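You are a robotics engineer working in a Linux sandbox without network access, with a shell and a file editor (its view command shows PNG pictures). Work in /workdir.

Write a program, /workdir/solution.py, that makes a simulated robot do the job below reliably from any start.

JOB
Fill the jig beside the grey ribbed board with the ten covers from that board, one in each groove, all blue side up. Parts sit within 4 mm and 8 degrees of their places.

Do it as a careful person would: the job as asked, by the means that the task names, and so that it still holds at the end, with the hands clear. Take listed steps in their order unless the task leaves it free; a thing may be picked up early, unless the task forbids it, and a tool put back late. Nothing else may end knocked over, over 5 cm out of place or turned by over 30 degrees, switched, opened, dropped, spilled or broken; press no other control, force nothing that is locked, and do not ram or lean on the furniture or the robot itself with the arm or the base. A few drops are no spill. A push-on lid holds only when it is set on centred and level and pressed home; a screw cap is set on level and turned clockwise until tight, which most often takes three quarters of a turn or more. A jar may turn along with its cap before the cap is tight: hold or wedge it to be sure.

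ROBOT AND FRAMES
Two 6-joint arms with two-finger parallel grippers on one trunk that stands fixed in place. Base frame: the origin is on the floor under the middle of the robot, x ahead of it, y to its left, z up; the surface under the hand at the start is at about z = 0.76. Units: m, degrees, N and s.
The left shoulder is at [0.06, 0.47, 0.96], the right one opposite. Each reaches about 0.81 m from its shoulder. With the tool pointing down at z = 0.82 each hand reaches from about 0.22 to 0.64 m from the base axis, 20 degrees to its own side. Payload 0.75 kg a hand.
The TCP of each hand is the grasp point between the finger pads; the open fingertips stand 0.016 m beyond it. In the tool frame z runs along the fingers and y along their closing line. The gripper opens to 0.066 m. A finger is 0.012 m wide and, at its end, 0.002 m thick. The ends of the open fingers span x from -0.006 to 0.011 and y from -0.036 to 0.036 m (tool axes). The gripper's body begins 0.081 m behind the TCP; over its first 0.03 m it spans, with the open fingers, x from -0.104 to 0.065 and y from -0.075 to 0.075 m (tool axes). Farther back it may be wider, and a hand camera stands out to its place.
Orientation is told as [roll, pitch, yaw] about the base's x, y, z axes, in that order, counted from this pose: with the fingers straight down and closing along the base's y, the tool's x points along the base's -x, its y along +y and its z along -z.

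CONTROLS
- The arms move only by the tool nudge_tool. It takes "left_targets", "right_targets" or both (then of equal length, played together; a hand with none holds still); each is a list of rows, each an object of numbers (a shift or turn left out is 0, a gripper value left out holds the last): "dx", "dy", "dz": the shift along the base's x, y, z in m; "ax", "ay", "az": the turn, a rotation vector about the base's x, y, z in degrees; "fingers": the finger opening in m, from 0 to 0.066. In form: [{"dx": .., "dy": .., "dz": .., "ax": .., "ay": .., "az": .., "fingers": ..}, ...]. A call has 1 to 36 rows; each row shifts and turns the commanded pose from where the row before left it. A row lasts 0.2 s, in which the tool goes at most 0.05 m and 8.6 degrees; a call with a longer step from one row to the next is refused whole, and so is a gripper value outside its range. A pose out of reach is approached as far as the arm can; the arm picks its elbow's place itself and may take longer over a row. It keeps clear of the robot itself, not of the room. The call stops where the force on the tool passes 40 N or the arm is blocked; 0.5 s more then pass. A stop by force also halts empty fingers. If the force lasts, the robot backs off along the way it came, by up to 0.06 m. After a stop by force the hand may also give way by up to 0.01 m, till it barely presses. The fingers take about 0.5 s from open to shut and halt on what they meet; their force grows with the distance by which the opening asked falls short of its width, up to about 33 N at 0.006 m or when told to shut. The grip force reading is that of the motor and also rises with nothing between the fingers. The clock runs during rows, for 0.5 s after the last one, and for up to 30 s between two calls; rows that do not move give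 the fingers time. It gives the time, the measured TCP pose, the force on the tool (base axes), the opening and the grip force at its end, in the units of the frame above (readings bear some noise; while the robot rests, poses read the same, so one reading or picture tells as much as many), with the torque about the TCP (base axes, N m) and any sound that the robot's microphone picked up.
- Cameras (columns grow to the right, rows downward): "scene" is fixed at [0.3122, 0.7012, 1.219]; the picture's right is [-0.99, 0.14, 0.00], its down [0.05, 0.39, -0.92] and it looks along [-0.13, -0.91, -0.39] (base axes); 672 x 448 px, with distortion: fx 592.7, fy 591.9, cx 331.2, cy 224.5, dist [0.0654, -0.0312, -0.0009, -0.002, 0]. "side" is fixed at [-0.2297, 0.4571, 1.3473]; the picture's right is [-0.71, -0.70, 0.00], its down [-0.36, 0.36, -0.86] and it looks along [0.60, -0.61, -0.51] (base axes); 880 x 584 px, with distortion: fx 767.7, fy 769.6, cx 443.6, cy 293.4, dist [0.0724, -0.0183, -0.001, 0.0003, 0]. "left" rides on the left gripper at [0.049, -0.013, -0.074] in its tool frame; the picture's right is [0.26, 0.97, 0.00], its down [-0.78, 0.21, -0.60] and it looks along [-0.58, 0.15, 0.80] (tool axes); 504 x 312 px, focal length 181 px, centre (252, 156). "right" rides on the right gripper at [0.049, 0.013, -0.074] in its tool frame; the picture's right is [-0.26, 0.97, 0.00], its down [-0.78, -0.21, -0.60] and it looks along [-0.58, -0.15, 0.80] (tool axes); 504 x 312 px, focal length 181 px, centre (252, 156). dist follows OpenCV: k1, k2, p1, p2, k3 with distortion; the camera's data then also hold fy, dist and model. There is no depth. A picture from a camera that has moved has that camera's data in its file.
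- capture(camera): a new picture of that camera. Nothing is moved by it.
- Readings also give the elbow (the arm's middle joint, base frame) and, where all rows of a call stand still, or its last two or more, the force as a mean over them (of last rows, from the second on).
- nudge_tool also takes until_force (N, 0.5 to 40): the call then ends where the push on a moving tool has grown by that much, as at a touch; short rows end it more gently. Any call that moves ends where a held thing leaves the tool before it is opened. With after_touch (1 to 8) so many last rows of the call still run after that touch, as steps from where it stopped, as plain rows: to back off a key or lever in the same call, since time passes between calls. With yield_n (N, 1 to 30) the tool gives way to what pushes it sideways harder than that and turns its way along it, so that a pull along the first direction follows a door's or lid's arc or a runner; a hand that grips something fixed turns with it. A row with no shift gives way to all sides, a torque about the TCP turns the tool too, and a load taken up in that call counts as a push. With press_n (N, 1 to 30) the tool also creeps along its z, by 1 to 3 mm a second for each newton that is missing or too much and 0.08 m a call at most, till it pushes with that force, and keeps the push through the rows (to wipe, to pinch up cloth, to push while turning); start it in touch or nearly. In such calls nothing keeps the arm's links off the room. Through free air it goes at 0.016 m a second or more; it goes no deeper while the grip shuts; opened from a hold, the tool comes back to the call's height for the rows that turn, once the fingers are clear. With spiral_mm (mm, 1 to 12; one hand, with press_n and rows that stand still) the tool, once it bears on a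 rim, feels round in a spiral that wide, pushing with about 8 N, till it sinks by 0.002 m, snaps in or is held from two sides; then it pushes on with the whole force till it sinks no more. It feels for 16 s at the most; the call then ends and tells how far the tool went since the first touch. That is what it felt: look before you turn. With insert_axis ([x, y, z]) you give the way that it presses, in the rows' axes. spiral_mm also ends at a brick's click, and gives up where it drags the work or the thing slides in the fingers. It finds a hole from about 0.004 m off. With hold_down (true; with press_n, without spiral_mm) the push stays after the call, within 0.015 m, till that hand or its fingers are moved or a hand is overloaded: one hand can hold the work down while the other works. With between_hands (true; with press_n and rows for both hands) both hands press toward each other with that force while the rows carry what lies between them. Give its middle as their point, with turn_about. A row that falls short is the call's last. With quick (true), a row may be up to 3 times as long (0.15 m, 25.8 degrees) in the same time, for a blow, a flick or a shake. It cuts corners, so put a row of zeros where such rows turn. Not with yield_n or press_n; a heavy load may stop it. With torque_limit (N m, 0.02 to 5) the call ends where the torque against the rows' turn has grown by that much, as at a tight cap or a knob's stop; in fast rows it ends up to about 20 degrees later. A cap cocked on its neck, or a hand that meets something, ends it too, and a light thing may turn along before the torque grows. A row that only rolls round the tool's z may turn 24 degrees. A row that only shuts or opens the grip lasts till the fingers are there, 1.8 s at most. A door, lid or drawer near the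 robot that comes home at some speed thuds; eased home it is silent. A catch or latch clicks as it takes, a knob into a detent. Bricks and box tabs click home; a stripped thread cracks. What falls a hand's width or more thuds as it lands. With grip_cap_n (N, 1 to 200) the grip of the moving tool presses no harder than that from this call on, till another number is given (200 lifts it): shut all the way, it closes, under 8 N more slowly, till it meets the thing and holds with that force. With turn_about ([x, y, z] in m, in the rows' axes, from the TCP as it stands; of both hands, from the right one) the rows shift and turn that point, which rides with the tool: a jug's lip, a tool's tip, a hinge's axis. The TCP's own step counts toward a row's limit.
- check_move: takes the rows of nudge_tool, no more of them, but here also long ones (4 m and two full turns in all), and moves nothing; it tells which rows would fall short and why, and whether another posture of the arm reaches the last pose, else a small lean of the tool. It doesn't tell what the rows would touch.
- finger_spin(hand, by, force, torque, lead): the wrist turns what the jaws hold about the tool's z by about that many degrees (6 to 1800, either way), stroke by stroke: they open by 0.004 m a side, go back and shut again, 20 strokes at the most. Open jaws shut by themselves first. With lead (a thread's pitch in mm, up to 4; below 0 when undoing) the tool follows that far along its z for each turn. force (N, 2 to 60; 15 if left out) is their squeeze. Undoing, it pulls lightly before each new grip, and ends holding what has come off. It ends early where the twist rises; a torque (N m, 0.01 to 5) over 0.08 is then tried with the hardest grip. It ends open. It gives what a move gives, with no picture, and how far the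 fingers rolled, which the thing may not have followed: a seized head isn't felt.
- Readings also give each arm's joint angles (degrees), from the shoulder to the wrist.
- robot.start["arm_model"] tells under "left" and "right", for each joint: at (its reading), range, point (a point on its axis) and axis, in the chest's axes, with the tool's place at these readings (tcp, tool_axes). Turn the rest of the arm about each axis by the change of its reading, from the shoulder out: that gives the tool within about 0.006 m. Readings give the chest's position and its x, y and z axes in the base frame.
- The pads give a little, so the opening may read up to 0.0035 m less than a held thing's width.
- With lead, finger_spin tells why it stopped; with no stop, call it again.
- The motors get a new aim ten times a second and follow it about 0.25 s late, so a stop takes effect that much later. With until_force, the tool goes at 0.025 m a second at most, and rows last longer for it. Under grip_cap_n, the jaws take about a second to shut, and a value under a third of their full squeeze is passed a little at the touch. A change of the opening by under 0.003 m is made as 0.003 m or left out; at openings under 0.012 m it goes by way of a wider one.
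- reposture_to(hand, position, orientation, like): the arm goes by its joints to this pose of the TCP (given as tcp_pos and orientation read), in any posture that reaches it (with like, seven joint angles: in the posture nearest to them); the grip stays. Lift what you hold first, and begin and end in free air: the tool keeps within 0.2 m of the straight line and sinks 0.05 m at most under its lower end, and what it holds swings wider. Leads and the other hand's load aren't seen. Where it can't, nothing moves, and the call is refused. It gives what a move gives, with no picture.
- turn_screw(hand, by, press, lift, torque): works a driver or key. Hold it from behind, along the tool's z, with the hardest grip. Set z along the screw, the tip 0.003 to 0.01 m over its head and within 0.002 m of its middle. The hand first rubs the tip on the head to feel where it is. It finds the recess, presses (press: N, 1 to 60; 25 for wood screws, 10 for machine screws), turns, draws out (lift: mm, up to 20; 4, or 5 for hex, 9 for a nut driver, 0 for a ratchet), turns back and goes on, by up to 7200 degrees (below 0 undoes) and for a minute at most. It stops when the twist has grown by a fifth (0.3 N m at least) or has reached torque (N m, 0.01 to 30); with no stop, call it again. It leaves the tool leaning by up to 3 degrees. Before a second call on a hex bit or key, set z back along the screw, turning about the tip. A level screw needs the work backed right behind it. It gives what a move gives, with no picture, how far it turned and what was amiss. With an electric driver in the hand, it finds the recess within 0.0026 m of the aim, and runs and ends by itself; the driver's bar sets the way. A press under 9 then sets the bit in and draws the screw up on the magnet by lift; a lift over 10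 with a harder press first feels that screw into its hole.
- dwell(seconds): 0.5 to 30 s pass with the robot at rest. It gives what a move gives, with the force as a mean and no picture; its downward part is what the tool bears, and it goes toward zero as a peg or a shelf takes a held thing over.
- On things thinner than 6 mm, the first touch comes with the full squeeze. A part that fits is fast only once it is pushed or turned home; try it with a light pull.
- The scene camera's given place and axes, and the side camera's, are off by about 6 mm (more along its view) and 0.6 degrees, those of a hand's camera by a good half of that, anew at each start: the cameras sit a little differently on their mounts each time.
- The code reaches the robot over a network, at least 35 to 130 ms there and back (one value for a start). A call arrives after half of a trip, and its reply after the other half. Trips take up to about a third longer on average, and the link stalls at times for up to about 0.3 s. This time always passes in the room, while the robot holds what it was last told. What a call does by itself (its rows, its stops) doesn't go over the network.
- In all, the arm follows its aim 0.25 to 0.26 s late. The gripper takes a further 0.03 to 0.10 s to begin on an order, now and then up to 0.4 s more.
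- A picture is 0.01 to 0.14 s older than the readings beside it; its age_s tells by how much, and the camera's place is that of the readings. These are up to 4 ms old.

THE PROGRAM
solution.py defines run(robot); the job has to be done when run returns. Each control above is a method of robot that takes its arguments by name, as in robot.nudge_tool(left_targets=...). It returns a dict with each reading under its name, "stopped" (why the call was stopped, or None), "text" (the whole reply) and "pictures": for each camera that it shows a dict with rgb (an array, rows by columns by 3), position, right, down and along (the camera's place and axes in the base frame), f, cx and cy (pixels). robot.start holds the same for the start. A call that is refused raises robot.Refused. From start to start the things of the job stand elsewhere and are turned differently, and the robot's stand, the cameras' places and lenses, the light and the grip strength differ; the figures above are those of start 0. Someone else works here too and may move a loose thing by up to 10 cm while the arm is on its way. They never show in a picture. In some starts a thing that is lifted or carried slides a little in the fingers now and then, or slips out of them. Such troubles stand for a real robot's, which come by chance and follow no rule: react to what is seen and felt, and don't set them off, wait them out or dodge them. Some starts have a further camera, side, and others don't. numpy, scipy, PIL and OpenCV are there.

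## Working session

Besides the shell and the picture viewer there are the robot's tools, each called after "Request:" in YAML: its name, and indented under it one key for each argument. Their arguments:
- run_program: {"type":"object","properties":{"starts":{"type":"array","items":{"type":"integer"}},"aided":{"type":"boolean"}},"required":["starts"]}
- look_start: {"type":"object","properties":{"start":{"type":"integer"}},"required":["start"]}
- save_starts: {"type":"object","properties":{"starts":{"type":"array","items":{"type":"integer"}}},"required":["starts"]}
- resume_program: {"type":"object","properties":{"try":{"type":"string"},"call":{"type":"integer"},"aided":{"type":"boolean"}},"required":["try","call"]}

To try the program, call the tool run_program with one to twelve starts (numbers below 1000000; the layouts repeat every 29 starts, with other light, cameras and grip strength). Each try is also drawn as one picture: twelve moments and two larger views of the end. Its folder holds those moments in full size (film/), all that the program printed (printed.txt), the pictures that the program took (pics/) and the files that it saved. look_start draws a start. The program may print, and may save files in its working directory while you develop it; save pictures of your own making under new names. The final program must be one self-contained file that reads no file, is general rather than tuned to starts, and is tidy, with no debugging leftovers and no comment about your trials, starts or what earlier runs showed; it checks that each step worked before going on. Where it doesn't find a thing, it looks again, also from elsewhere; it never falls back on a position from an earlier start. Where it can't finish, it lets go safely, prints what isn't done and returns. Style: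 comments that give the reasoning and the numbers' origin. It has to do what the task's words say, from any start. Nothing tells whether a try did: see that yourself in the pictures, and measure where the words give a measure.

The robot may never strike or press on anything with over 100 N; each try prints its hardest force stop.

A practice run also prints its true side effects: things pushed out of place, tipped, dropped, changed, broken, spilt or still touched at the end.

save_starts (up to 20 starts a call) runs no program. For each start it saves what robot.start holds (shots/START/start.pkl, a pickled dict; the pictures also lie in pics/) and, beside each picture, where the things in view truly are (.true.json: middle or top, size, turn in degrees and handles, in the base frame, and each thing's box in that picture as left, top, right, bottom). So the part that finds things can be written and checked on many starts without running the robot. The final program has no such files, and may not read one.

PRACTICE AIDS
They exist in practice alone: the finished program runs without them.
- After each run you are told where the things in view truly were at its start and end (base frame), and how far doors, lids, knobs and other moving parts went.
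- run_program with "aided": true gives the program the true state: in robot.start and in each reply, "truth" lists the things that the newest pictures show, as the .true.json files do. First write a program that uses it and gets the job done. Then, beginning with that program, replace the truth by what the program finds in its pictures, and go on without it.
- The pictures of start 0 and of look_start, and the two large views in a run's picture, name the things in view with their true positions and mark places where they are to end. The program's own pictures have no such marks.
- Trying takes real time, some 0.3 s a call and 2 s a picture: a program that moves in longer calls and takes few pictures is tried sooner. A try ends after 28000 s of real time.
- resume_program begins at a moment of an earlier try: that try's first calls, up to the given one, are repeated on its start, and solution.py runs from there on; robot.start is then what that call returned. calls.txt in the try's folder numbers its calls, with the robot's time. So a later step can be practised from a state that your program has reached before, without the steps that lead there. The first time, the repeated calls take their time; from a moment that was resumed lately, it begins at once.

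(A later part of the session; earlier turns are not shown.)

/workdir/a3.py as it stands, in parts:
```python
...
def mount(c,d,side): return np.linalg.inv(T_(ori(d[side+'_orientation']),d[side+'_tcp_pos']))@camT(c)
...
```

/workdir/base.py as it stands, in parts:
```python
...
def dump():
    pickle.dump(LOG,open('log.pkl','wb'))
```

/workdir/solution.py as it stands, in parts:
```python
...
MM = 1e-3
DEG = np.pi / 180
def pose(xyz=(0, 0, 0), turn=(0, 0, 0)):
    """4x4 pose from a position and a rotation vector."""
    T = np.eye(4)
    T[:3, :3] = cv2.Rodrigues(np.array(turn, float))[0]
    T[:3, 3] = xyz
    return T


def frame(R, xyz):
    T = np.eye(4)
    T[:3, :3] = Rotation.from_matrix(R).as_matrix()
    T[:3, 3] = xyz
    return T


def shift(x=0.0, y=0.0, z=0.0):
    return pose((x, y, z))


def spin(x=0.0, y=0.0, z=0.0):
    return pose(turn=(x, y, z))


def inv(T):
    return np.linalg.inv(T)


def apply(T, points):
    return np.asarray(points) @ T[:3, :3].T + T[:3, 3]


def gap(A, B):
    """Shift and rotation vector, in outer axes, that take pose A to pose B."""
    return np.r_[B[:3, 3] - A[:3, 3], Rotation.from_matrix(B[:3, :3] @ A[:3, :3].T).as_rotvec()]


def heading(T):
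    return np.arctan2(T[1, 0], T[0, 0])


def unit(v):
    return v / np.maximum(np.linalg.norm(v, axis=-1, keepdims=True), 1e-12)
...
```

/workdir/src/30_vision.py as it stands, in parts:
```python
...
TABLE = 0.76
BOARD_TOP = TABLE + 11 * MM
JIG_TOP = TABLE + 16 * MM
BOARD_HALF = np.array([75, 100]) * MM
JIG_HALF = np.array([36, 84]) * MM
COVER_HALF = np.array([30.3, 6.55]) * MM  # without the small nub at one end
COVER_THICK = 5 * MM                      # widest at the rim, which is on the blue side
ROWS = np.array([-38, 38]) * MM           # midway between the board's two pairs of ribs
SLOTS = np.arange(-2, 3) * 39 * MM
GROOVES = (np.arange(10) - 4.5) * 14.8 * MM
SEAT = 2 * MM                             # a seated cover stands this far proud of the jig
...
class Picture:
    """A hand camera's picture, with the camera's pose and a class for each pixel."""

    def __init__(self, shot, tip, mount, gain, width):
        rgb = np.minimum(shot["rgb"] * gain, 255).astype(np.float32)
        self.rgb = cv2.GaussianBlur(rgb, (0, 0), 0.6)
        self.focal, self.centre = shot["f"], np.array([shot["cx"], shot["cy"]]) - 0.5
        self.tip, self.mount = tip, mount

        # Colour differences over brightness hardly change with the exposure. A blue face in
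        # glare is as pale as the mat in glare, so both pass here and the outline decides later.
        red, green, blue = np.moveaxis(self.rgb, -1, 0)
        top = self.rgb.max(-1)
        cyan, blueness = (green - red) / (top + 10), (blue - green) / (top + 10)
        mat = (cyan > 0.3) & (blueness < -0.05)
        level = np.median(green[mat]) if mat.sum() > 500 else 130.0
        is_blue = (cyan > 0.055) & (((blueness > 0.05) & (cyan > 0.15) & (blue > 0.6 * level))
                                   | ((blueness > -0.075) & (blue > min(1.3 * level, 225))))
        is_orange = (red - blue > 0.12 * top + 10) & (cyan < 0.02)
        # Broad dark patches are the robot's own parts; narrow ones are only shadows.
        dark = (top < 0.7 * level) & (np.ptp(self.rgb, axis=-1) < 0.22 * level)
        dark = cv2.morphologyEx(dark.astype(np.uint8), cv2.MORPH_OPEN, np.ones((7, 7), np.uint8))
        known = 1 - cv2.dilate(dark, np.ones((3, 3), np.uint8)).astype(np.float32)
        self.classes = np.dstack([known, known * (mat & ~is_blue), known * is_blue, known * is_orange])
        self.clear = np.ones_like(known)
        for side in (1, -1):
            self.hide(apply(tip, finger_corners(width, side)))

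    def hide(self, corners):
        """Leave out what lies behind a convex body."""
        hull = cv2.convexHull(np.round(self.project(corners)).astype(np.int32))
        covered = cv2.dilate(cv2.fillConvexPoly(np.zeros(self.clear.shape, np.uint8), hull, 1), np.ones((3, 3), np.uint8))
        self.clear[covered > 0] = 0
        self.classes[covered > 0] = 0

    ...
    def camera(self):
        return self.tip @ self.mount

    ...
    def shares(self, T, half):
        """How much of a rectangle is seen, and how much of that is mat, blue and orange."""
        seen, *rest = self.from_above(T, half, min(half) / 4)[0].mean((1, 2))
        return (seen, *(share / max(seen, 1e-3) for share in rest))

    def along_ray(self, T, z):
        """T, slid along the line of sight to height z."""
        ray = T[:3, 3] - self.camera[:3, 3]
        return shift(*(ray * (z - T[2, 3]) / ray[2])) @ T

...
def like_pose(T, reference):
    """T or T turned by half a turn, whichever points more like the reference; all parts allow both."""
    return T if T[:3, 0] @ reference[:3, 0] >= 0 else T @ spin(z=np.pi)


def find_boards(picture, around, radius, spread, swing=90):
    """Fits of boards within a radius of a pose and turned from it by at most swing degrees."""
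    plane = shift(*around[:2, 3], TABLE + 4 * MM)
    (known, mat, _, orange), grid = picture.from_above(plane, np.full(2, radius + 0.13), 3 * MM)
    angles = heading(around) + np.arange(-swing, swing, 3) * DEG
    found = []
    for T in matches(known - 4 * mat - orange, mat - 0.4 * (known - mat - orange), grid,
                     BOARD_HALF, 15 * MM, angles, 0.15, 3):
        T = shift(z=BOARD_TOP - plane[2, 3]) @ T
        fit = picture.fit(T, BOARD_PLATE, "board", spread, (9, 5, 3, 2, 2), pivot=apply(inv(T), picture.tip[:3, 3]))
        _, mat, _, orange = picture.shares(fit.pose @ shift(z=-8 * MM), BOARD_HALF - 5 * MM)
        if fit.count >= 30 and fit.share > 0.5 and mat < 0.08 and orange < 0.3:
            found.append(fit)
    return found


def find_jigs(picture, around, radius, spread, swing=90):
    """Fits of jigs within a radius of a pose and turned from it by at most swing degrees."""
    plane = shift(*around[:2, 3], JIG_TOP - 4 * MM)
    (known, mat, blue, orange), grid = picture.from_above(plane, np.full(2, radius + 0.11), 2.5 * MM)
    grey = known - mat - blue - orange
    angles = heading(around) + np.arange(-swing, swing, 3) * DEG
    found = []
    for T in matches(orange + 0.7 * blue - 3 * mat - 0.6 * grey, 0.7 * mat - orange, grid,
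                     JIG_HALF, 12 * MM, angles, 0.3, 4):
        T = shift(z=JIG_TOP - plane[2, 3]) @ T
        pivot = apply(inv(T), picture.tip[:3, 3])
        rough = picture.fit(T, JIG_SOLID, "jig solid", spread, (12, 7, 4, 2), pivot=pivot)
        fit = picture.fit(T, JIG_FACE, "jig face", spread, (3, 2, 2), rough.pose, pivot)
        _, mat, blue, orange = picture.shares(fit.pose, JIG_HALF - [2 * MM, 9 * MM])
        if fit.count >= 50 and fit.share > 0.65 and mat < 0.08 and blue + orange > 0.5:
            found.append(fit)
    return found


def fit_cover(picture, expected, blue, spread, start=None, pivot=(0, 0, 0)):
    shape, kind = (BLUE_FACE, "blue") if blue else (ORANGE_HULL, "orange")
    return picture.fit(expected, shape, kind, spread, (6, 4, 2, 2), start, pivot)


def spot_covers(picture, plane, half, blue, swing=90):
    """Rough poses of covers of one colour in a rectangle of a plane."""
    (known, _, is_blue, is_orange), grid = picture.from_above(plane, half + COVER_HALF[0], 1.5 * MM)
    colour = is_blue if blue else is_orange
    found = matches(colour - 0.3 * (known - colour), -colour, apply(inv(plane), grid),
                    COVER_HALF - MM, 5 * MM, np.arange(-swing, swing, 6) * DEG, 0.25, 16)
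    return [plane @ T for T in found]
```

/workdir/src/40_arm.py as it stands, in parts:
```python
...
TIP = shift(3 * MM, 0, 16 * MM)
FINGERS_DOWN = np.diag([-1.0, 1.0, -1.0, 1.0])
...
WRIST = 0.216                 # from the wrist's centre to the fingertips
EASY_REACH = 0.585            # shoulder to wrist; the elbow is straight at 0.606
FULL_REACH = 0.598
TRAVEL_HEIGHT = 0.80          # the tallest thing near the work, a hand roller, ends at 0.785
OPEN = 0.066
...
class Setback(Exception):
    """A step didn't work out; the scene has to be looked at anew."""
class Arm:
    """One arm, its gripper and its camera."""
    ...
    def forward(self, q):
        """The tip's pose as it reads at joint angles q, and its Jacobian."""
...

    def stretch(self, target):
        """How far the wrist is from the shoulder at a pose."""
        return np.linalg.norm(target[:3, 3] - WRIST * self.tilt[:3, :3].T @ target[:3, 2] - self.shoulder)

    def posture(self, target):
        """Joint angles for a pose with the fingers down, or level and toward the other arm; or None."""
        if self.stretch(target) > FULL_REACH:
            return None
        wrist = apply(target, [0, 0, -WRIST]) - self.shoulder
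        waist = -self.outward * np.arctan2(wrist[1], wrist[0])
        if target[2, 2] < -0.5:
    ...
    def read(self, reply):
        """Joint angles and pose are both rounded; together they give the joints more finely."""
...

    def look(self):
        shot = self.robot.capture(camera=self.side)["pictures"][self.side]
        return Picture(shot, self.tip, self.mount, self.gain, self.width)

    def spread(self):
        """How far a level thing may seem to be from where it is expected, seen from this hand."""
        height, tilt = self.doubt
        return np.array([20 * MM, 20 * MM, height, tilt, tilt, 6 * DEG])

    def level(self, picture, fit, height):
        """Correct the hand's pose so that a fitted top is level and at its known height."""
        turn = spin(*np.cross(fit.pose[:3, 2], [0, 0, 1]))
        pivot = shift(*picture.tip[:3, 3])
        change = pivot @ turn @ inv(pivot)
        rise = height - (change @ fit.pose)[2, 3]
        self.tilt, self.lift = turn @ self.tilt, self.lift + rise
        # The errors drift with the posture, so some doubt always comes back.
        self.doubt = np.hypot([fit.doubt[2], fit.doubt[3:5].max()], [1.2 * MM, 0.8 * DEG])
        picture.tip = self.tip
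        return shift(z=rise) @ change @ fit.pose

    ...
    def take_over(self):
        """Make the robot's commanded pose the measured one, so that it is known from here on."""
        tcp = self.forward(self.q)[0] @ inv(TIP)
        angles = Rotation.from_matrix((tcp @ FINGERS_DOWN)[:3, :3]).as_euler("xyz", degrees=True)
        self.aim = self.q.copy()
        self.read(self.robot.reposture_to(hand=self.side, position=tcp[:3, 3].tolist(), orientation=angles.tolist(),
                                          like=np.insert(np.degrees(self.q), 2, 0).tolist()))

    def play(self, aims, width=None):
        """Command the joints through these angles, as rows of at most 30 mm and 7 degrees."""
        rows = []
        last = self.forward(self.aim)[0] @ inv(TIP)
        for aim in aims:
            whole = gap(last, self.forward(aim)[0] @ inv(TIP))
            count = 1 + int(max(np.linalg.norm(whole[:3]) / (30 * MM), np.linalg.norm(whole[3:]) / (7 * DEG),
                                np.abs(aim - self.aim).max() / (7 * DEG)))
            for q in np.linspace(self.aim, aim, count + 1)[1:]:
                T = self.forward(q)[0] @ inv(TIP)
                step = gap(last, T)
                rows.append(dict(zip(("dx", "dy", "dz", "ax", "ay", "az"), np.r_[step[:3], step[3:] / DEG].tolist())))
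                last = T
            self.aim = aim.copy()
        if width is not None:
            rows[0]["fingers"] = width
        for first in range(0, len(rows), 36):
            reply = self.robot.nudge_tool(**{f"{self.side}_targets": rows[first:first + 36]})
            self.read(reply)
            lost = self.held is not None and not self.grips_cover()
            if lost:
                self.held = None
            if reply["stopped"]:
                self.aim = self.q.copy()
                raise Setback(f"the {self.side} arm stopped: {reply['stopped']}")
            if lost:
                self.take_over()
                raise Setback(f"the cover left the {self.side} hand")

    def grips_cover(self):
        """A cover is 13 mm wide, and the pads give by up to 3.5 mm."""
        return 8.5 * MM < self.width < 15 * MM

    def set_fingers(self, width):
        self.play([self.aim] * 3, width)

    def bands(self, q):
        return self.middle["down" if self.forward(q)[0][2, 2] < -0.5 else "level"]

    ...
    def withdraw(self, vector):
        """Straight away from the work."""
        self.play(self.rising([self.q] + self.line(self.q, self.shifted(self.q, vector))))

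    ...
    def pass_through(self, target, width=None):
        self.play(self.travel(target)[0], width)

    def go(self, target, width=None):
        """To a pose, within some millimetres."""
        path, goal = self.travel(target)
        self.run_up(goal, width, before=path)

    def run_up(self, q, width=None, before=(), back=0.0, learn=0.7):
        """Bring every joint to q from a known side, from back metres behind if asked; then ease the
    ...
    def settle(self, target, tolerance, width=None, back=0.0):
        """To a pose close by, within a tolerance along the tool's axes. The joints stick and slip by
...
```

View /workdir/start0/pics/000_scene.png

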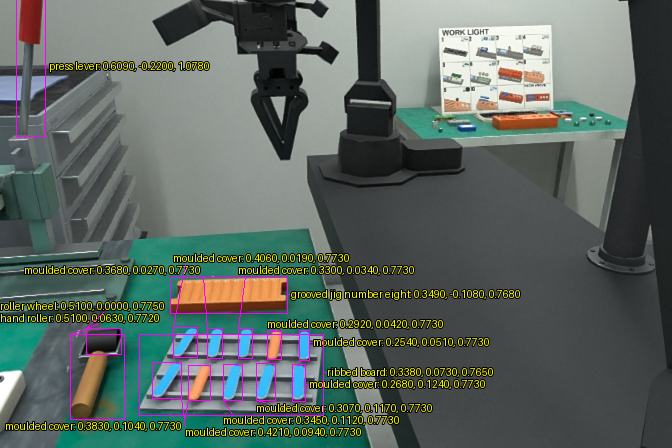

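```bash
cd /workdir && python3 - <<'EOF'
import re
p='src/40_arm.py'; s=open(p).read()
s=s.replace('''EASY_REACH = 0.585            # shoulder to wrist; the elbow is straight at 0.606
FULL_REACH = 0.598
''','''EASY_REACH = 0.55             # shoulder to wrist; beyond it the hand comes to rest less exactly
PLAN_REACH = 0.588
FULL_REACH = 0.598            # the elbow is straight at 0.606
''')
s=s.replace('''    def stretch(self, target):
        """How far the wrist is from the shoulder at a pose."""
        return np.linalg.norm(target[:3, 3] - WRIST * self.tilt[:3, :3].T @ target[:3, 2] - self.shoulder)

    def posture(self, target):
        """Joint angles for a pose with the fingers down, or level and toward the other arm; or None."""
        if self.stretch(target) > FULL_REACH:
            return None
        wrist = apply(target, [0, 0, -WRIST]) - self.shoulder
''','''    def wrist(self, tips):
        """From the shoulder to the wrist, for one pose or a stack of them."""
        return tips[..., :3, 3] - WRIST * tips[..., :3, 2] @ self.tilt[:3, :3] - self.shoulder

    def effort(self, tips, reach=PLAN_REACH):
        """How awkward poses with the fingers down are, counted like degrees of lean; inf if out of reach."""
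        wrist = self.wrist(tips)
        stretch = np.linalg.norm(wrist, axis=-1)
        # The last joint can't point the tool's -x back at the shoulder.
        turnable = np.sum(unit(wrist[..., :2]) * unit(tips[..., :2, 0]), -1) < np.cos(22 * DEG)
        # The gripper's body stands out toward -x, and tall things stand at the back of the bench.
        overhang = tips[..., 0, :] @ [-0.107, 0, -0.11, 1] - 0.55
        effort = (0.02 * (stretch - 0.3) + 0.4 * (stretch - EASY_REACH).clip(0) + 0.3 * overhang.clip(0)) / MM
        return np.where(turnable & (stretch < reach), effort, np.inf)

    def posture(self, target):
        """Joint angles for a pose with the fingers down, or level and toward the other arm; or None."""
        wrist = self.wrist(target)
        if np.linalg.norm(wrist) > FULL_REACH:
            return None
''')
s=s.replace('''    def look(self):
        shot = self.robot.capture(camera=self.side)["pictures"][self.side]
        return Picture(shot, self.tip, self.mount, self.gain, self.width)

    def spread(self):
        """How far a level thing may seem to be from where it is expected, seen from this hand."""
        height, tilt = self.doubt
        return np.array([20 * MM, 20 * MM, height, tilt, tilt, 6 * DEG])
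''','''    def look(self):
        shot = self.robot.capture(camera=self.side)["pictures"][self.side]
        picture = Picture(shot, self.tip, self.mount, self.gain, self.width, self.doubt)
        trace(picture)  # DEV
        return picture
''')
s=s.replace('''        # The errors drift with the posture, so some doubt always comes back.
        self.doubt = np.hypot([fit.doubt[2], fit.doubt[3:5].max()], [1.2 * MM, 0.8 * DEG])
        picture.tip = self.tip
''','''        picture.tip, picture.doubt = self.tip, np.array([fit.doubt[2], fit.doubt[3:5].max()])
        # The errors drift with the posture, so some doubt always comes back.
        self.doubt = np.hypot(picture.doubt, [1.2 * MM, 0.8 * DEG])
        note("   level", fit.count, round(fit.share, 2), "turn", gap(np.eye(4), turn)[3:5] / DEG, "rise", round(rise / MM, 1), "tilt", gap(np.eye(4), self.tilt)[3:5] / DEG, "lift", round(self.lift / MM, 1), "doubt", picture.doubt / [MM, DEG])  # DEV
''')
s=s.replace('''        """Make the robot's commanded pose the measured one, so that it is known from here on."""
        tcp = self.forward(self.q)[0] @ inv(TIP)
        angles = Rotation.from_matrix((tcp @ FINGERS_DOWN)[:3, :3]).as_euler("xyz", degrees=True)
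        self.aim = self.q.copy()
        self.read(self.robot.reposture_to(hand=self.side, position=tcp[:3, 3].tolist(), orientation=angles.tolist(),
                                          like=np.insert(np.degrees(self.q), 2, 0).tolist()))
''','''        """Rows count from the commanded pose, which can't be read; so set it, such that the arm stays put."""
        self.aim = self.q - self.bands(self.q)
        tcp = self.forward(self.aim)[0] @ inv(TIP)
        angles = Rotation.from_matrix((tcp @ FINGERS_DOWN)[:3, :3]).as_euler("xyz", degrees=True)
        try:
            self.read(self.robot.reposture_to(hand=self.side, position=tcp[:3, 3].tolist(), orientation=angles.tolist(),
                                              like=np.insert(np.degrees(self.aim), 2, 0).tolist()))
        except self.robot.Refused as refusal:
            print(f"The {self.side} arm's command is taken to be where it stands: {refusal}")
''')
s=s.replace('''            if reply["stopped"]:
                self.aim = self.q.copy()
                raise Setback(f"the {self.side} arm stopped: {reply['stopped']}")
            if lost:
                self.take_over()
                raise Setback(f"the cover left the {self.side} hand")
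''','''            if lost or reply["stopped"]:
                self.take_over()
                raise Setback(f"the {self.side} arm stopped: {reply['stopped'] or 'its fingers are empty'}")
''')
open(p,'w').write(s)

p='src/30_vision.py'; s=open(p).read()
s=s.replace("def __init__(self, shot, tip, mount, gain, width):","def __init__(self, shot, tip, mount, gain, width, doubt=(0, 0)):")
s=s.replace("        self.tip, self.mount = tip, mount\n","        self.tip, self.mount = tip, mount\n        self.doubt = doubt   # in the height and the tilt of the hand\n")
s=s.replace('''    def along_ray(self, T, z):''','''    def spread(self, across, yaw, height=0.0, tilt=0.0):
        """How far a thing may seem to be from where it is expected, with the doubt in the hand's pose."""
        height, tilt = np.hypot(self.doubt, [height, tilt])
        return np.array([across, across, height, tilt, tilt, yaw])

    def along_ray(self, T, z):''')
s=s.replace("def find_boards(picture, around, radius, spread, swing=90):","def find_boards(picture, around, radius, swing=90):")
s=s.replace("def find_jigs(picture, around, radius, spread, swing=90):","def find_jigs(picture, around, radius, swing=90):")
s=s.replace('''    angles = heading(around) + np.arange(-swing, swing, 3) * DEG
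    found = []
''','''    angles = heading(around) + np.arange(-swing, swing, 3) * DEG
    spread, found = picture.spread(20 * MM, 6 * DEG), []
''')
open(p,'w').write(s)
EOF
cat > src/50_job.py <<'EOF'


# ---------------------------------------------------------------------------
# The job
# ---------------------------------------------------------------------------

HOVER = 25 * MM          # the last look before a grip or a release is taken from this far
PICK_WIDTH = 24 * MM     # 5 mm to spare on each side, and the neighbours are 26 mm away
RELEASE_WIDTH = 18 * MM
GRIP_OFFSET = 9 * MM     # off the middle: clear of the ribs, and with room for the other hand
HAND_GAP = 19 * MM       # between two hands on one cover; their fingertips are 10 mm wide
LEANS = np.arange(-30, 31, 5) * DEG   # about the closing line; 15 degrees give 55 mm more reach
DETOUR = 25              # what putting a cover down and taking it up again counts, like degrees of lean
HALF_TURN = spin(z=np.pi)
BENCH = [np.array([x, y]) for x in (0.3, 0.45) for y in np.arange(-0.3, 0.31, 0.15)]   # places to search
MAT_SPOTS = [pose((x, y, TABLE), (0, 0, np.pi / 2))
             for x in np.arange(0.28, 0.44, 0.03) for y in np.arange(-0.09, 0.1, 0.03)]


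class Cover:
    """A cover whose frame lies in its rim, with z toward the side that the hand sees."""

    def __init__(self, T, blue):
        self.pose, self.blue = T, blue

    def corners(self):
        depth = -COVER_THICK if self.blue else COVER_THICK
        return apply(self.pose, [[x, y, z] for x in (-33 * MM, 33 * MM) for y in (-7 * MM, 7 * MM) for z in (0, depth)])


def grasp(blue, lean, offset=GRIP_OFFSET):
    """The tip's pose in a cover's frame. The pads have to span the 2.3 mm of straight wall at the rim,
    but in the jig each millimetre beyond that adds to the cover's fall."""
    depth = 2.7 * MM - 2.5 * MM * abs(np.sin(lean)) if blue else 1.2 * MM
    return shift(offset, 0, -depth) @ FINGERS_DOWN @ spin(y=lean)


def grasps(blue):
    return np.array([grasp(blue, lean) for lean in LEANS])


def both_ways(poses):
    """Each pose, and next to it the same turned by half a turn."""
    return np.array([T @ turn for T in poses for turn in (np.eye(4), HALF_TURN)]).reshape(-1, 4, 4)


def within(T, half, points):
    return (np.abs(apply(inv(T), points)[..., :2]) < half).all(-1)


def distance(T, point):
    return np.linalg.norm(T[:2, 3] - point[:2])


def fingertips(tip, width):
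    """Points under the ends of both fingers, on their way from this opening to a cover's width."""
    return apply(tip, [[x, side * y, 0] for x in np.linspace(-5.5 * MM, 6.5 * MM, 5) for side in (1, -1)
                       for y in np.linspace(COVER_HALF[1] + MM, width / 2 + 3 * MM, 4)])


class Job:
    def __init__(self, robot):
        self.left, self.right = self.arms = Arm(robot, "left"), Arm(robot, "right")
        self.board = self.jig = None
        self.loose = []                # covers that lie about; those on the board move with it
        self.filled = np.zeros(len(GROOVES), bool)
        self.parked = set()
        self.taken_spots = []          # resting places that turned out not to be free
        self.misses = []               # (arm, place) of grips that failed

    def other(self, arm):
        return self.right if arm is self.left else self.left

    def park(self, arm):
        if arm not in self.parked:
            arm.pass_through(shift(0.31, 0.38 * arm.outward, 1.0) @ FINGERS_DOWN)
            self.parked.add(arm)

    def use(self, arm):
        """The arms share the middle of the bench, so only one works there at a time."""
        self.park(self.other(arm))
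        self.parked.discard(arm)

    # What lies where

    def on_board(self, T):
        return within(self.board, BOARD_HALF + 10 * MM, T[:3, 3])

    def seat(self, groove):
        return self.jig @ shift(0, GROOVES[groove], SEAT)

    def ground(self, points, without=None):
        """The height of what lies under each point, leaving out a cover at the given pose."""
        height = np.full(points.shape[:-1], TABLE)
        height[within(self.board, BOARD_HALF, points)] = TABLE + 3 * MM
        for x in (-57, -19, 19, 57):
            height[within(self.board @ shift(x * MM), [2.5 * MM, 96 * MM], points)] = BOARD_TOP
        if self.jig is not None:
            height[within(self.jig, JIG_HALF, points)] = JIG_TOP
            for groove in np.flatnonzero(self.filled):
                height[within(self.seat(groove), COVER_HALF + MM, points)] = JIG_TOP + SEAT
        for cover in self.loose:
            if cover is not without:
                under = within(cover.pose, COVER_HALF, points)
                height[under] = np.maximum(height[under], cover.pose[2, 3] + (0 if cover.blue else COVER_THICK))
        return height

    def resting(self, picture, T, blue, without):
        """The pose of a cover seen at T if it rests on what lies under it: it bridges the
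        two supports, one on each side of its middle, that hold the middle highest."""
        T = pose(T[:3, 3], (0, 0, heading(T)))
        s = np.arange(0.5, 28, 1) * MM
        ahead, behind = (self.ground(apply(T, np.outer(s * side, [1, 0, 0])), without) for side in (1, -1))
        slope = (ahead[:, None] - behind) / (s[:, None] + s)
        middle = behind + slope * s - 0.002 * np.abs(slope)
        best = np.unravel_index(middle.argmax(), middle.shape)
        return picture.along_ray(T, middle[best] + blue * COVER_THICK) @ spin(y=-np.arctan(slope[best]))

    def measure(self, picture, T, blue, without=None):
        """The cover at about pose T, or None if no cover's outline is there."""
        for _ in range(2):
            fit = fit_cover(picture, self.resting(picture, T, blue, without), blue,
                            picture.spread(4 * MM, 6 * DEG, 0.5 * MM, 1 * DEG))
            T = fit.pose
        note("    cover", blue, T[:3, 3] / MM, round(heading(T) / DEG), fit.count, round(fit.share, 2))  # DEV
        return Cover(T, blue) if fit.count >= 18 and fit.share > 0.55 else None

    def gather(self, picture, around, half, wanted):
        """Note the covers in a rectangle that aren't known yet."""
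        plane = pose((*around[:2, 3], BOARD_TOP + 2 * MM), (0, 0, heading(around)))
        for blue in (True, False):
            for T in spot_covers(picture, plane, half, blue):
                cover = wanted(T) and self.measure(picture, T, blue)
                if cover and not any(within(known.pose, [25 * MM, 9 * MM], cover.pose[:3, 3]) for known in self.loose):
                    self.loose.append(cover)

    def see_board(self, arm, picture, around, radius):
        known = self.board is not None
        fits = find_boards(picture, pose(around[:3, 3], (0, 0, heading(self.board) if known else 0)), radius, 40 if known else 90)
        if not fits:
            return False
        board = arm.level(picture, max(fits, key=lambda fit: fit.count), BOARD_TOP)
        if known:
            board = like_pose(board, self.board)
            for cover in self.loose:
                if self.on_board(cover.pose):
                    cover.pose = board @ inv(self.board) @ cover.pose
        self.board = board
        note("  board", board[:3, 3] / MM, round(heading(board) / DEG, 1))  # DEV
        return True

    def see_jig(self, arm, picture, around, radius):
        """Other jigs stand on the bench too: ours is the empty one nearest the board, and is then followed."""
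        fits = find_jigs(picture, around, radius)
        if self.jig is None:
            last = self.board
            fits = [fit for fit in fits if picture.shares(fit.pose, JIG_HALF - 8 * MM)[2] < 0.05]
        else:
            last = self.jig
            fits = [fit for fit in fits if distance(fit.pose, last[:2, 3]) < 0.16]
        if not fits:
            return False
        fit = min(fits, key=lambda fit: distance(fit.pose, last[:2, 3]) - 0.2 * MM * fit.count)
        self.jig = like_pose(arm.level(picture, fit, JIG_TOP), last)
        note("  jig", self.jig[:3, 3] / MM, round(heading(self.jig) / DEG, 1))  # DEV
        return True

    def is_seated(self, picture, groove):
        """Whether a cover lies in a groove, blue side up; the groove leaves it 2 mm of play lengthwise."""
        seat = self.seat(groove)
        if picture.shares(seat, COVER_HALF - [6 * MM, 2.5 * MM])[2] < 0.7:
            return False
        fit = fit_cover(picture, seat, True, picture.spread(2 * MM, 3 * DEG, 0.3 * MM, 0.5 * DEG))
        off = gap(np.eye(4), inv(seat) @ fit.pose)
        note("    seat", groove, off / np.repeat([MM, DEG], 3), fit.count, round(fit.share, 2))  # DEV
        return fit.count >= 12 and (np.abs(off[[0, 1, 5]]) < [3.7 * MM, 1.6 * MM, 2.5 * DEG]).all()

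    def overview(self, point, height, arm=None):
        """A picture from above a point. The fingers hide least just ahead of the camera."""
        arm = arm or (self.left if point[1] > 0 else self.right)
        self.use(arm)
        ahead = np.array([min(point[0], 0.47), point[1]]) - arm.shoulder[:2]
        tips = arm.shoulder[:2] + unit(ahead) * min(np.linalg.norm(ahead) - 0.15 * height, 0.52)
        view = pose((*tips, TABLE + height), (0, 0, np.arctan2(ahead[1], ahead[0]))) @ FINGERS_DOWN
        arm.go(view, None if arm.held else OPEN)
        return arm, self.look(arm)

    def seek(self, see, guess, arm=None):
        """Look for the board or the jig where it should be, then farther and farther from there."""
        for point in [guess] + sorted(BENCH, key=lambda point: np.linalg.norm(point - guess)):
            viewer, picture = self.overview(point, 0.2, arm)
            if see(viewer, picture, shift(*point), 0.15):
                return viewer, picture
        raise Setback("the board or the jig isn't to be seen")

    def inspect_jig(self):
        """Which grooves are filled, seen from close above; any other cover there counts as loose."""
        for _ in range(3):
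            arm = min(self.arms, key=lambda arm: distance(self.jig, arm.shoulder))
            self.use(arm)
            views = both_ways([self.jig]) @ shift(5 * MM, 0, 0.09) @ grasps(True)[:, None]
            effort = arm.effort(views) + np.abs(LEANS[:, None]) / DEG
            arm.go(views[np.unravel_index(effort.argmin(), effort.shape)], OPEN)
            picture = arm.look()
            if self.see_jig(arm, picture, self.jig, 0.04):
                self.filled = np.array([self.is_seated(picture, groove) for groove in range(len(GROOVES))])
                self.loose = [cover for cover in self.loose if not within(self.jig, JIG_HALF, cover.pose[:3, 3])]
                for groove in np.flatnonzero(self.filled):
                    picture.hide(Cover(self.seat(groove), True).corners())
                self.gather(picture, self.jig, JIG_HALF + 10 * MM, lambda T: True)
                note(" filled", self.filled.astype(int))  # DEV
                return
            self.seek(self.see_jig, self.jig[:2, 3])
        raise Setback("the jig isn't to be seen from close above")

    def take_stock(self, last_place):
        """Find all ten covers: in the jig, on the board, or else on the mat, starting from a place."""
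        self.loose = []
        if self.jig is not None:
            self.inspect_jig()
        # The hand's cameras see the bench in front of the robot from about its middle.
        guess = np.array([0.36, 0.08]) if self.board is None else self.board[:2, 3]
        _, picture = self.seek(self.see_board, guess)
        if distance(self.board, guess) > 0.05:
            _, picture = self.seek(self.see_board, self.board[:2, 3])
        self.gather(picture, self.board, BOARD_HALF + 10 * MM, self.on_board)
        if self.jig is None:
            self.seek(self.see_jig, self.board[:2, 3] - [0, 0.18])

        for point in [last_place] + sorted(BENCH, key=lambda point: np.linalg.norm(point - last_place)):
            if len(self.loose) + self.filled.sum() >= len(GROOVES):
                break
            _, picture = self.overview(point, 0.17)

            # Covers in trays and other jigs aren't ours: a stray one has mat round it.
            def stray(T):
                return not self.on_board(T) and picture.shares(T, COVER_HALF + 12 * MM)[1] > 0.25

            self.gather(picture, shift(*point), np.full(2, 0.13), stray)
        note(" stock", len(self.loose), self.filled.sum())  # DEV

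    def look(self, arm):
        """A picture. If the hand holds a cover, its place in the fingers is measured anew, as it may slide."""
        picture = arm.look()
        if arm.held:
            expected = picture.tip @ arm.held.pose
            pivot = inv(arm.held.pose)[:3, 3] * [1, 0, 0]
            # The jaws fix the cover across; it can only slide and swing between them.
            spread = [5 * MM, 0.4 * MM, 1.2 * MM, 1 * DEG, 4 * DEG, 0.7 * DEG]
            fits = [fit_cover(picture, expected, arm.held.blue, spread, expected @ shift(x * MM) @ spin(y=a * DEG), pivot)
                    for x, a in ((0, 0), (-5, 0), (5, 0), (0, -10), (0, 10))]
            fit = max(fits, key=lambda fit: fit.count + 2 * (fit is fits[0]))
            note("   held", gap(np.eye(4), inv(expected) @ fit.pose) / np.repeat([MM, DEG], 3), "tip in cover", inv(inv(picture.tip) @ fit.pose)[:3, 3] / MM, fit.count, round(fit.share, 2), fit.doubt / np.repeat([MM, DEG], 3))  # DEV
            if fit.count >= 15:
                arm.held.pose = inv(picture.tip) @ fit.pose
            picture.hide(apply(picture.tip, arm.held.corners()))
        return picture

    # Planning

    def grooves(self):
        """The grooves that are still empty and have nothing lying over them."""
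        def free(groove):
            line = apply(self.seat(groove), np.outer(np.linspace(-30, 30, 13) * MM, [1, 0, 0]))
            return not any(within(cover.pose, COVER_HALF + 5 * MM, line).any() for cover in self.loose)

        return [groove for groove in np.flatnonzero(~self.filled) if free(groove)]

    def spots(self):
        """Free resting places for a cover: on the board's ribs, or on the mat."""
        def free(T):
            area = apply(T, [[x * MM, y * MM, 0] for x in range(-42, 43, 7) for y in range(-24, 25, 6)])
            return self.ground(area).max() <= T[2, 3] + MM and all(distance(T, spot) > 0.02 for spot in self.taken_spots)

        slots = [self.board @ shift(x, y) for x in ROWS for y in SLOTS]
        return [T @ shift(z=COVER_THICK) for T in slots + MAT_SPOTS if free(T)]

    def to_grooves(self, arm, grips):
        """The effort for each free groove, both ways round (rows), and each grip (columns)."""
        return arm.effort(both_ways([self.seat(groove) for groove in self.grooves()])[:, None] @ grips)

    def to_spots(self, arm, grips, spots):
        """The same for resting places, counting in the other arm's way from there to the jig."""
        helper, places = self.other(arm), both_ways(spots)[:, None]
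        rest = self.to_grooves(helper, grasps(True)).min(0, initial=1e3) + np.abs(LEANS) / DEG
        onward = (helper.effort(places @ grasps(True)) + rest).reshape(len(spots), -1).min(1, initial=2e3)
        # On the ribs the fingertips have more room than on the mat.
        on_mat = places[:, 0, 2, 3] < BOARD_TOP
        return arm.effort(places @ grips) + (DETOUR + np.repeat(onward, 2) + 5 * on_mat)[:, None]

    def onward(self, arm):
        """For each lean, the effort from a blue cover in this hand to the jig."""
        grips = grasps(True)
        ways = np.vstack([self.to_grooves(arm, grips), self.to_spots(arm, grips, self.spots())])
        return ways.min(0, initial=3e3) + np.abs(LEANS) / DEG

    def choose(self):
        """The easiest cover to deal with next, with the arm, the way round and the lean to take it."""
        onward = {arm: self.onward(arm) for arm in self.arms}
        options = []
        for cover in self.loose:
            # One that lies over the jig is in the way of the others.
            urgency = 500 * within(self.jig, JIG_HALF + 5 * MM, cover.pose[:3, 3])
            for arm in self.arms:
                rest = onward[arm] if cover.blue else np.abs(LEANS) / DEG + 2 * DETOUR + onward[self.other(arm)].min()
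                ways = both_ways([cover.pose])
                effort = arm.effort(ways[:, None] @ grasps(cover.blue)) + rest
                way, lean = np.unravel_index(effort.argmin(), effort.shape)
                misses = sum(missed is arm and distance(cover.pose, place) < 0.02 for missed, place in self.misses)
                options.append((effort[way, lean] + 30 * misses - urgency, arm, cover, ways[way], LEANS[lean]))
        effort, arm, cover, cover.pose, lean = min(options, key=lambda option: option[0])
        if effort == np.inf:
            raise Setback("no loose cover is within reach")
        note("choose", arm.side, cover.blue, cover.pose[:3, 3] / MM, round(heading(cover.pose) / DEG), "lean", round(lean / DEG), "effort", round(effort))  # DEV
        return arm, cover, lean

    # Handling

    def clear_grip(self, cover, lean):
        """A grip and an opening with which the fingertips touch nothing but the cover."""
        options = []
        for width in (PICK_WIDTH, PICK_WIDTH - 5 * MM):
            for slide in np.array([0, -3, 3, -6, 6, -9, -12]) * MM:
                tip = cover.pose @ grasp(cover.blue, lean, GRIP_OFFSET + slide)
                points = fingertips(tip, width)
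                rise = max((self.ground(points, cover) + 0.4 * MM - points[:, 2]).max(), 0)
                options.append((rise + 0.03 * (abs(slide) + PICK_WIDTH - width), shift(z=min(rise, 1.5 * MM)) @ tip, width))
        return min(options, key=lambda option: option[0])[1:]

    def pick(self, arm, cover, lean):
        self.use(arm)
        tip, width = self.clear_grip(cover, lean)
        for _ in range(4):
            arm.go(shift(z=HOVER) @ tip, width)
            picture = arm.look()
            if self.on_board(cover.pose):
                self.see_board(arm, picture, self.board, 0.04)
            near = spot_covers(picture, cover.pose, np.full(2, 20 * MM), cover.blue, 30)
            seen = self.measure(picture, min(near, key=lambda T: distance(T, cover.pose[:2, 3]), default=cover.pose),
                                cover.blue, cover)
            if seen is None:
                raise Setback("a cover isn't where it was")
            cover.pose = seen.pose
            tip, width = self.clear_grip(cover, lean)
            away = gap(shift(z=HOVER) @ tip, arm.tip)
            note("  away", away / np.repeat([MM, DEG], 3))  # DEV
            if np.linalg.norm(away[:3]) < 10 * MM and np.linalg.norm(away[3:]) < 8 * DEG:
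                break
        else:
            raise Setback("the hand doesn't get above the cover")
        self.misses.append((arm, cover.pose[:2, 3]))
        arm.settle(tip, [2 * MM, 1.5 * MM, 0.6 * MM], width)
        held = Cover(inv(arm.tip) @ cover.pose, cover.blue)
        arm.set_fingers(0.0)
        if not arm.grips_cover():
            raise Setback("the fingers didn't close on a cover")
        self.loose.remove(cover)
        arm.held = centred(held)
        arm.withdraw([0, 0, HOVER])
        self.misses.pop()
        self.look(arm)

    def release_pose(self, arm, place, below):
        """The tip's pose that holds the cover right over a place, the fingertips just above a height."""
        tip = place @ inv(arm.held.pose)
        return shift(z=max(below + 0.8 * MM - fingertips(tip, RELEASE_WIDTH)[:, 2].min(), 1.5 * MM)) @ tip

    def let_go(self, arm):
        arm.held = None
        arm.set_fingers(RELEASE_WIDTH)
        arm.withdraw([0, 0, HOVER])

    def fill(self, arm, groove, way):
        """Only 2 mm are left between seated covers, too little for a finger. So the cover is let go
        with its belly in the groove's mouth and the fingertips just above its neighbours."""
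        def target():
            return self.release_pose(arm, self.seat(groove) @ (HALF_TURN if way else np.eye(4)), JIG_TOP + SEAT)

        note("fill", arm.side, groove, way)  # DEV
        arm.go(shift(z=HOVER) @ target())
        for attempt in range(9):
            picture = self.look(arm)
            if not self.see_jig(arm, picture, self.jig, 0.04) and not self.see_jig(arm, picture, self.jig, 0.13):
                self.seek(self.see_jig, self.jig[:2, 3], arm)
                return
            tip = target()
            if arm.effort(tip, FULL_REACH) == np.inf:
                return
            miss = gap(np.eye(4), inv(self.seat(groove)) @ arm.tip @ inv(tip) @ self.seat(groove))
            note("  miss", miss / np.repeat([MM, DEG], 3), "fall", round(((tip @ arm.held.pose)[2, 3] - JIG_TOP - SEAT) / MM, 1))  # DEV
            if (np.abs(miss) < np.r_[1.5 * MM, 0.8 * MM, 0.9 * MM, 3 * DEG, 3 * DEG, 1.2 * DEG] * (1 + attempt / 10)).all():
                break
            if np.linalg.norm(miss[:2]) < 12 * MM and np.linalg.norm(miss[3:]) < 8 * DEG:
                arm.settle(tip, [1.2 * MM, 0.6 * MM, 0.6 * MM])
            else:
                arm.go(shift(z=HOVER) @ tip)
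        else:
            raise Setback("the cover doesn't come to its groove")
        self.let_go(arm)
        picture = arm.look()
        if not (self.see_jig(arm, picture, self.jig, 0.04) and self.is_seated(picture, groove)):
            raise Setback("a cover doesn't sit in its groove")
        self.filled[groove] = True

    def put_down(self, arm, place):
        """Leave the cover where the other arm can take it."""
        note("put", arm.side, place[:3, 3] / MM)  # DEV
        arm.go(shift(z=HOVER) @ place @ inv(arm.held.pose))
        picture = self.look(arm)
        if self.on_board(place):
            on_board = inv(self.board) @ place
            if not self.see_board(arm, picture, self.board, 0.04):
                self.seek(self.see_board, self.board[:2, 3], arm)
                return
            place = self.board @ on_board
            if distance(place @ inv(arm.held.pose), arm.tip[:2, 3]) > 15 * MM:
                return
            _, _, blue, orange = picture.shares(place, COVER_HALF + [3 * MM, 12 * MM])
            free = blue + orange < 0.1
        else:
            self.see_board(arm, picture, self.board, 0.04) or self.see_jig(arm, picture, self.jig, 0.04)
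            _, mat, blue, _ = picture.shares(place @ shift(z=-COVER_THICK), COVER_HALF + [8 * MM, 14 * MM])
            free = mat + blue > 0.9 and mat > 0.3
        if not free:
            self.taken_spots.append(place[:2, 3])
            return
        arm.settle(self.release_pose(arm, place, place[2, 3] - COVER_THICK), [2 * MM, 2 * MM, MM])
        self.let_go(arm)
        self.loose.append(Cover(place, True))

    def turn_over(self, giver):
        """The hands meet level and face to face, so the taker gets the cover from its blue side."""
        taker = self.other(giver)
        self.parked.clear()
        lean = LEANS[self.onward(taker).argmin()]
        note("turn over", giver.side, round(lean / DEG))  # DEV
        # 0.14 m up, the grippers' bodies clear the bench by 0.06 m.
        meeting = shift(0.33, np.clip(self.board[1, 3], -0.02, 0.12), TABLE + 0.14) @ spin(x=-np.pi / 2)
        if giver is self.right:
            meeting = meeting @ spin(y=np.pi)
        giver.go(meeting @ inv(giver.held.pose))
        self.look(giver)
        face = giver.tip @ giver.held.pose @ spin(y=np.pi)
        offset = np.clip(HAND_GAP - inv(giver.held.pose)[0, 3], GRIP_OFFSET, 20 * MM)
        grip = grasp(True, lean, offset)

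        taker.go(face @ grip @ shift(z=-0.1), PICK_WIDTH)
        spread = np.array([15 * MM, 15 * MM, 12 * MM, 3 * DEG, 4 * DEG, 6 * DEG])
        for stand_off in (55 * MM, 25 * MM, 15 * MM):
            taker.run_up(taker.posture(face @ grip @ shift(z=-stand_off)))
            picture = taker.look()
            starts = spot_covers(picture, face, np.full(2, 30 * MM), True, 18) + [face]
            fit = max((fit_cover(picture, face, True, spread, T) for T in starts), key=lambda fit: fit.count)
            note("  face", gap(np.eye(4), inv(face) @ fit.pose) / np.repeat([MM, DEG], 3), fit.count, round(fit.share, 2), fit.doubt / np.repeat([MM, DEG], 3))  # DEV
            if fit.count < 20 or fit.share < 0.6:
                raise Setback("the cover isn't to be seen in the other hand")
            face, spread = fit.pose, np.hypot(fit.doubt, np.repeat([3 * MM, 0.5 * DEG], 3))
        taker.settle(face @ grip, [1.5 * MM, 1.0 * MM, 0.6 * MM], back=20 * MM)
        held = Cover(inv(taker.tip) @ face, True)
        taker.set_fingers(0.0)
        if not taker.grips_cover():
            raise Setback("the second hand didn't close on the cover")
        giver.held, taker.held = None, centred(held)
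        giver.set_fingers(PICK_WIDTH + 6 * MM)
        giver.withdraw(-0.06 * giver.tip[:3, 2])
        self.use(taker)
        self.look(taker)

    def deliver(self, arm):
        if not arm.held.blue:
            return self.turn_over(arm)
        grip, spots = inv(arm.held.pose)[None], self.spots()
        direct, detour = self.to_grooves(arm, grip), self.to_spots(arm, grip, spots)
        if direct.min(initial=np.inf) < detour.min(initial=np.inf):
            self.fill(arm, self.grooves()[direct.argmin() // 2], direct.argmin() % 2)
        elif detour.min(initial=np.inf) < np.inf:
            self.put_down(arm, both_ways(spots)[detour.argmin()])
        else:
            raise Setback("there is no place within reach for the cover")

    def back_off(self):
        """After a setback: an empty hand opens and draws back from whatever it is at."""
        for arm in self.arms:
            if arm not in self.parked:
                if not arm.held:
                    arm.set_fingers(max(arm.width, RELEASE_WIDTH))
                level = arm.tip[2, 2] > -0.5
                arm.withdraw(-0.05 * arm.tip[:3, 2] if level else [0, 0, HOVER])

    def work(self):
        for arm in self.arms:
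            arm.take_over()
        stock_taken, setbacks, last_place = False, 0, np.array([0.33, 0.0])
        for _ in range(200):
            try:
                holder = next((arm for arm in self.arms if arm.held), None)
                if holder:
                    self.deliver(holder)
                elif self.filled.all():
                    self.inspect_jig()
                    if self.filled.all():
                        break
                elif not stock_taken or not self.loose:
                    self.take_stock(last_place)
                    stock_taken = True
                    if not self.loose and not self.filled.all():
                        raise Setback("a cover isn't to be found")
                else:
                    self.pick(*self.choose())
            except Setback as setback:
                print(f"Setback: {setback}.")
                stock_taken, setbacks = False, setbacks + 1
                last_place = next((arm.tip[:2, 3] for arm in self.arms if arm not in self.parked), last_place)
                if setbacks > 6:
                    break
                self.back_off()
        for arm in self.arms:
            self.park(arm)
        print(f"{self.filled.sum()} of {len(GROOVES)} grooves are filled.")


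def centred(held):
    """A cover as it lies once the jaws have shut on it: midway between them and square to them."""
    x, _, z = held.pose[:3, 3]
    along = held.pose[:3, 0]
    return Cover(shift(x, 0, z) @ FINGERS_DOWN @ spin(y=np.arctan2(along[2], -along[0])), held.blue)


def run(robot):
    Job(robot).work()
EOF
cat > src/90_dev.py <<'EOF'


import pickle as _pk, copy as _cp, time as _tm
np.set_printoptions(precision=1, suppress=True, linewidth=220)
_SPY = []
def note(*a): print(f'[{len(_SPY[0].log) if _SPY else 0}]', *a)
def trace(p):
    s = _SPY[0]; s.pics += 1
    s.log[-1][2]['state'] = dict(tip=p.tip.copy(), mount=p.mount.copy(), doubt=np.array(p.doubt))
    note('  picture', s.pics, s.log[-1][1]['camera'])
class Spy:
    """Development only: records calls and replies."""
    def __init__(s, r): s._r = r; s.log = []; s.start = r.start; s.Refused = r.Refused; s.pics = 0
    def __getattr__(s, name):
        f = getattr(s._r, name)
        def call(**kw):
            d = f(**kw)
            e = {k: v for k, v in d.items() if k not in ('pictures',)}
            if d.get('pictures'):
                e['pictures'] = {c: dict(p, rgb=cv2.imencode('.png', p['rgb'])[1]) for c, p in d['pictures'].items()}
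            s.log.append((name, _cp.deepcopy(kw), e)); return d
        return call
_run = run
def run(robot):
    spy = Spy(robot); _SPY[:] = [spy]
    try: _run(spy)
    except BaseException:
        import traceback; print(traceback.format_exc())
    finally:
        _pk.dump((robot.start, spy.log), open('log.pkl', 'wb'))
        print('cpu', _tm.process_time())
        print('\n' * 4000)
EOF
cat > build.py <<'EOF'
import sys
final = 'final' in sys.argv
parts = ['10_geom', '30_vision', '40_arm', '50_job'] + ([] if final else ['90_dev'])
s = ''.join(open(f'src/{p}.py').read() for p in parts)
if final: s = ''.join(l for l in s.splitlines(True) if not l.rstrip().endswith('# DEV'))
compile(s, 'solution.py', 'exec')
open('solution.py', 'w').write(s)
print(len(s.splitlines()), 'lines')
EOF
python3 build.py && python3 - <<'EOF'
exec(open('/workdir/solution.py').read())
for l in (0,0.2,-0.3):
    h=Cover(inv(grasp(True,l)),True); print(np.abs(centred(h).pose-h.pose).max())
EOF
```

```text
1225 lines
0.0
1.1102230246251565e-16
5.551115123125783e-17
```

```bash
cd /workdir && wc -l src/*
```

```text
   52 src/10_geom.py
  117 src/20_arm0.py
  333 src/30_vision.py
  278 src/40_arm.py
  530 src/50_job.py
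   32 src/90_dev.py
 1342 total
```

Request:
run_program:
  starts: [0]
  aided: true

```text
start 0: the program ran to its end; ended at 89 s after 31 calls; force stops 0; side effects: none; picture: runs/011_start0/film.png
truly, at the start (base frame, m): grooved jig number eight middle [0.349, -0.108, 0.768], turned 84.0 degrees; moulded cover middle [0.268, 0.124, 0.773], turned -97.0 degrees; moulded cover middle [0.254, 0.051, 0.773], turned -96.0 degrees; moulded cover middle [0.307, 0.117, 0.773], turned -103.0 degrees; moulded cover middle [0.292, 0.042, 0.773], turned -100.0 degrees; moulded cover middle [0.345, 0.112, 0.773], turned -99.0 degrees; moulded cover middle [0.33, 0.034, 0.773], turned -96.0 degrees; moulded cover middle [0.383, 0.104, 0.773], turned -102.0 degrees; moulded cover middle [0.368, 0.027, 0.773], turned -94.0 degrees; moulded cover middle [0.421, 0.094, 0.773], turned -107.0 degrees; moulded cover middle [0.406, 0.019, 0.773], turned -106.0 degrees; ribbed board middle [0.338, 0.073, 0.765], turned -101.0 degrees; press lever middle [0.609, -0.22, 1.078], turned to -0.0 degrees (shut 0.0, open 80.0); hand roller middle [0.51, 0.063, 0.772], turned -90.0 degrees; roller wheel middle [0.51, 0.0, 0.775], turned to 0.4 degrees (shut 0.0, open 360.0); plastic cover middle [0.498, 0.28, 0.776], turned -90.0 degrees
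truly, at the end (base frame, m): grooved jig number eight middle [0.349, -0.108, 0.768], turned 84.0 degrees; moulded cover middle [0.268, 0.124, 0.773], turned -97.0 degrees; moulded cover middle [0.254, 0.051, 0.773], turned -96.0 degrees; moulded cover middle [0.307, 0.117, 0.773], turned -103.0 degrees; moulded cover middle [0.292, 0.042, 0.773], turned -100.0 degrees; moulded cover middle [0.345, 0.112, 0.773], turned -99.0 degrees; moulded cover middle [0.33, 0.034, 0.773], turned -96.0 degrees; moulded cover middle [0.383, 0.104, 0.773], turned -102.0 degrees; moulded cover middle [0.368, 0.027, 0.773], turned -94.0 degrees; moulded cover middle [0.421, 0.094, 0.773], turned -107.0 degrees; moulded cover middle [0.406, 0.019, 0.773], turned -106.0 degrees; ribbed board middle [0.338, 0.073, 0.765], turned -101.0 degrees; hand roller middle [0.51, 0.063, 0.772], turned -90.0 degrees; roller wheel middle [0.51, 0.0, 0.775], turned to 0.4 degrees (shut 0.0, open 360.0); plastic cover middle [0.498, 0.28, 0.776], turned -90.0 degrees; plastic cover middle [0.513, 0.281, 0.776], turned -90.0 degrees
truly, parts that move: press lever turns from 0 (shut) to 80 (open) degrees: -0 at the start, -0 to -0 on the way, -0 at the end; roller wheel turns from 0 (shut) to 360 (open) degrees: 0.4 at the start, 0.4 to 0.4 on the way, 0.4 at the end; press ram slides from 0 (shut) to 28 (open) mm: 0 at the start, 0 to 0 on the way, 0 at the end; clear key slides from 0 (shut) to 2 (open) mm: -0 at the start, -0 to -0 on the way, -0 at the end
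```

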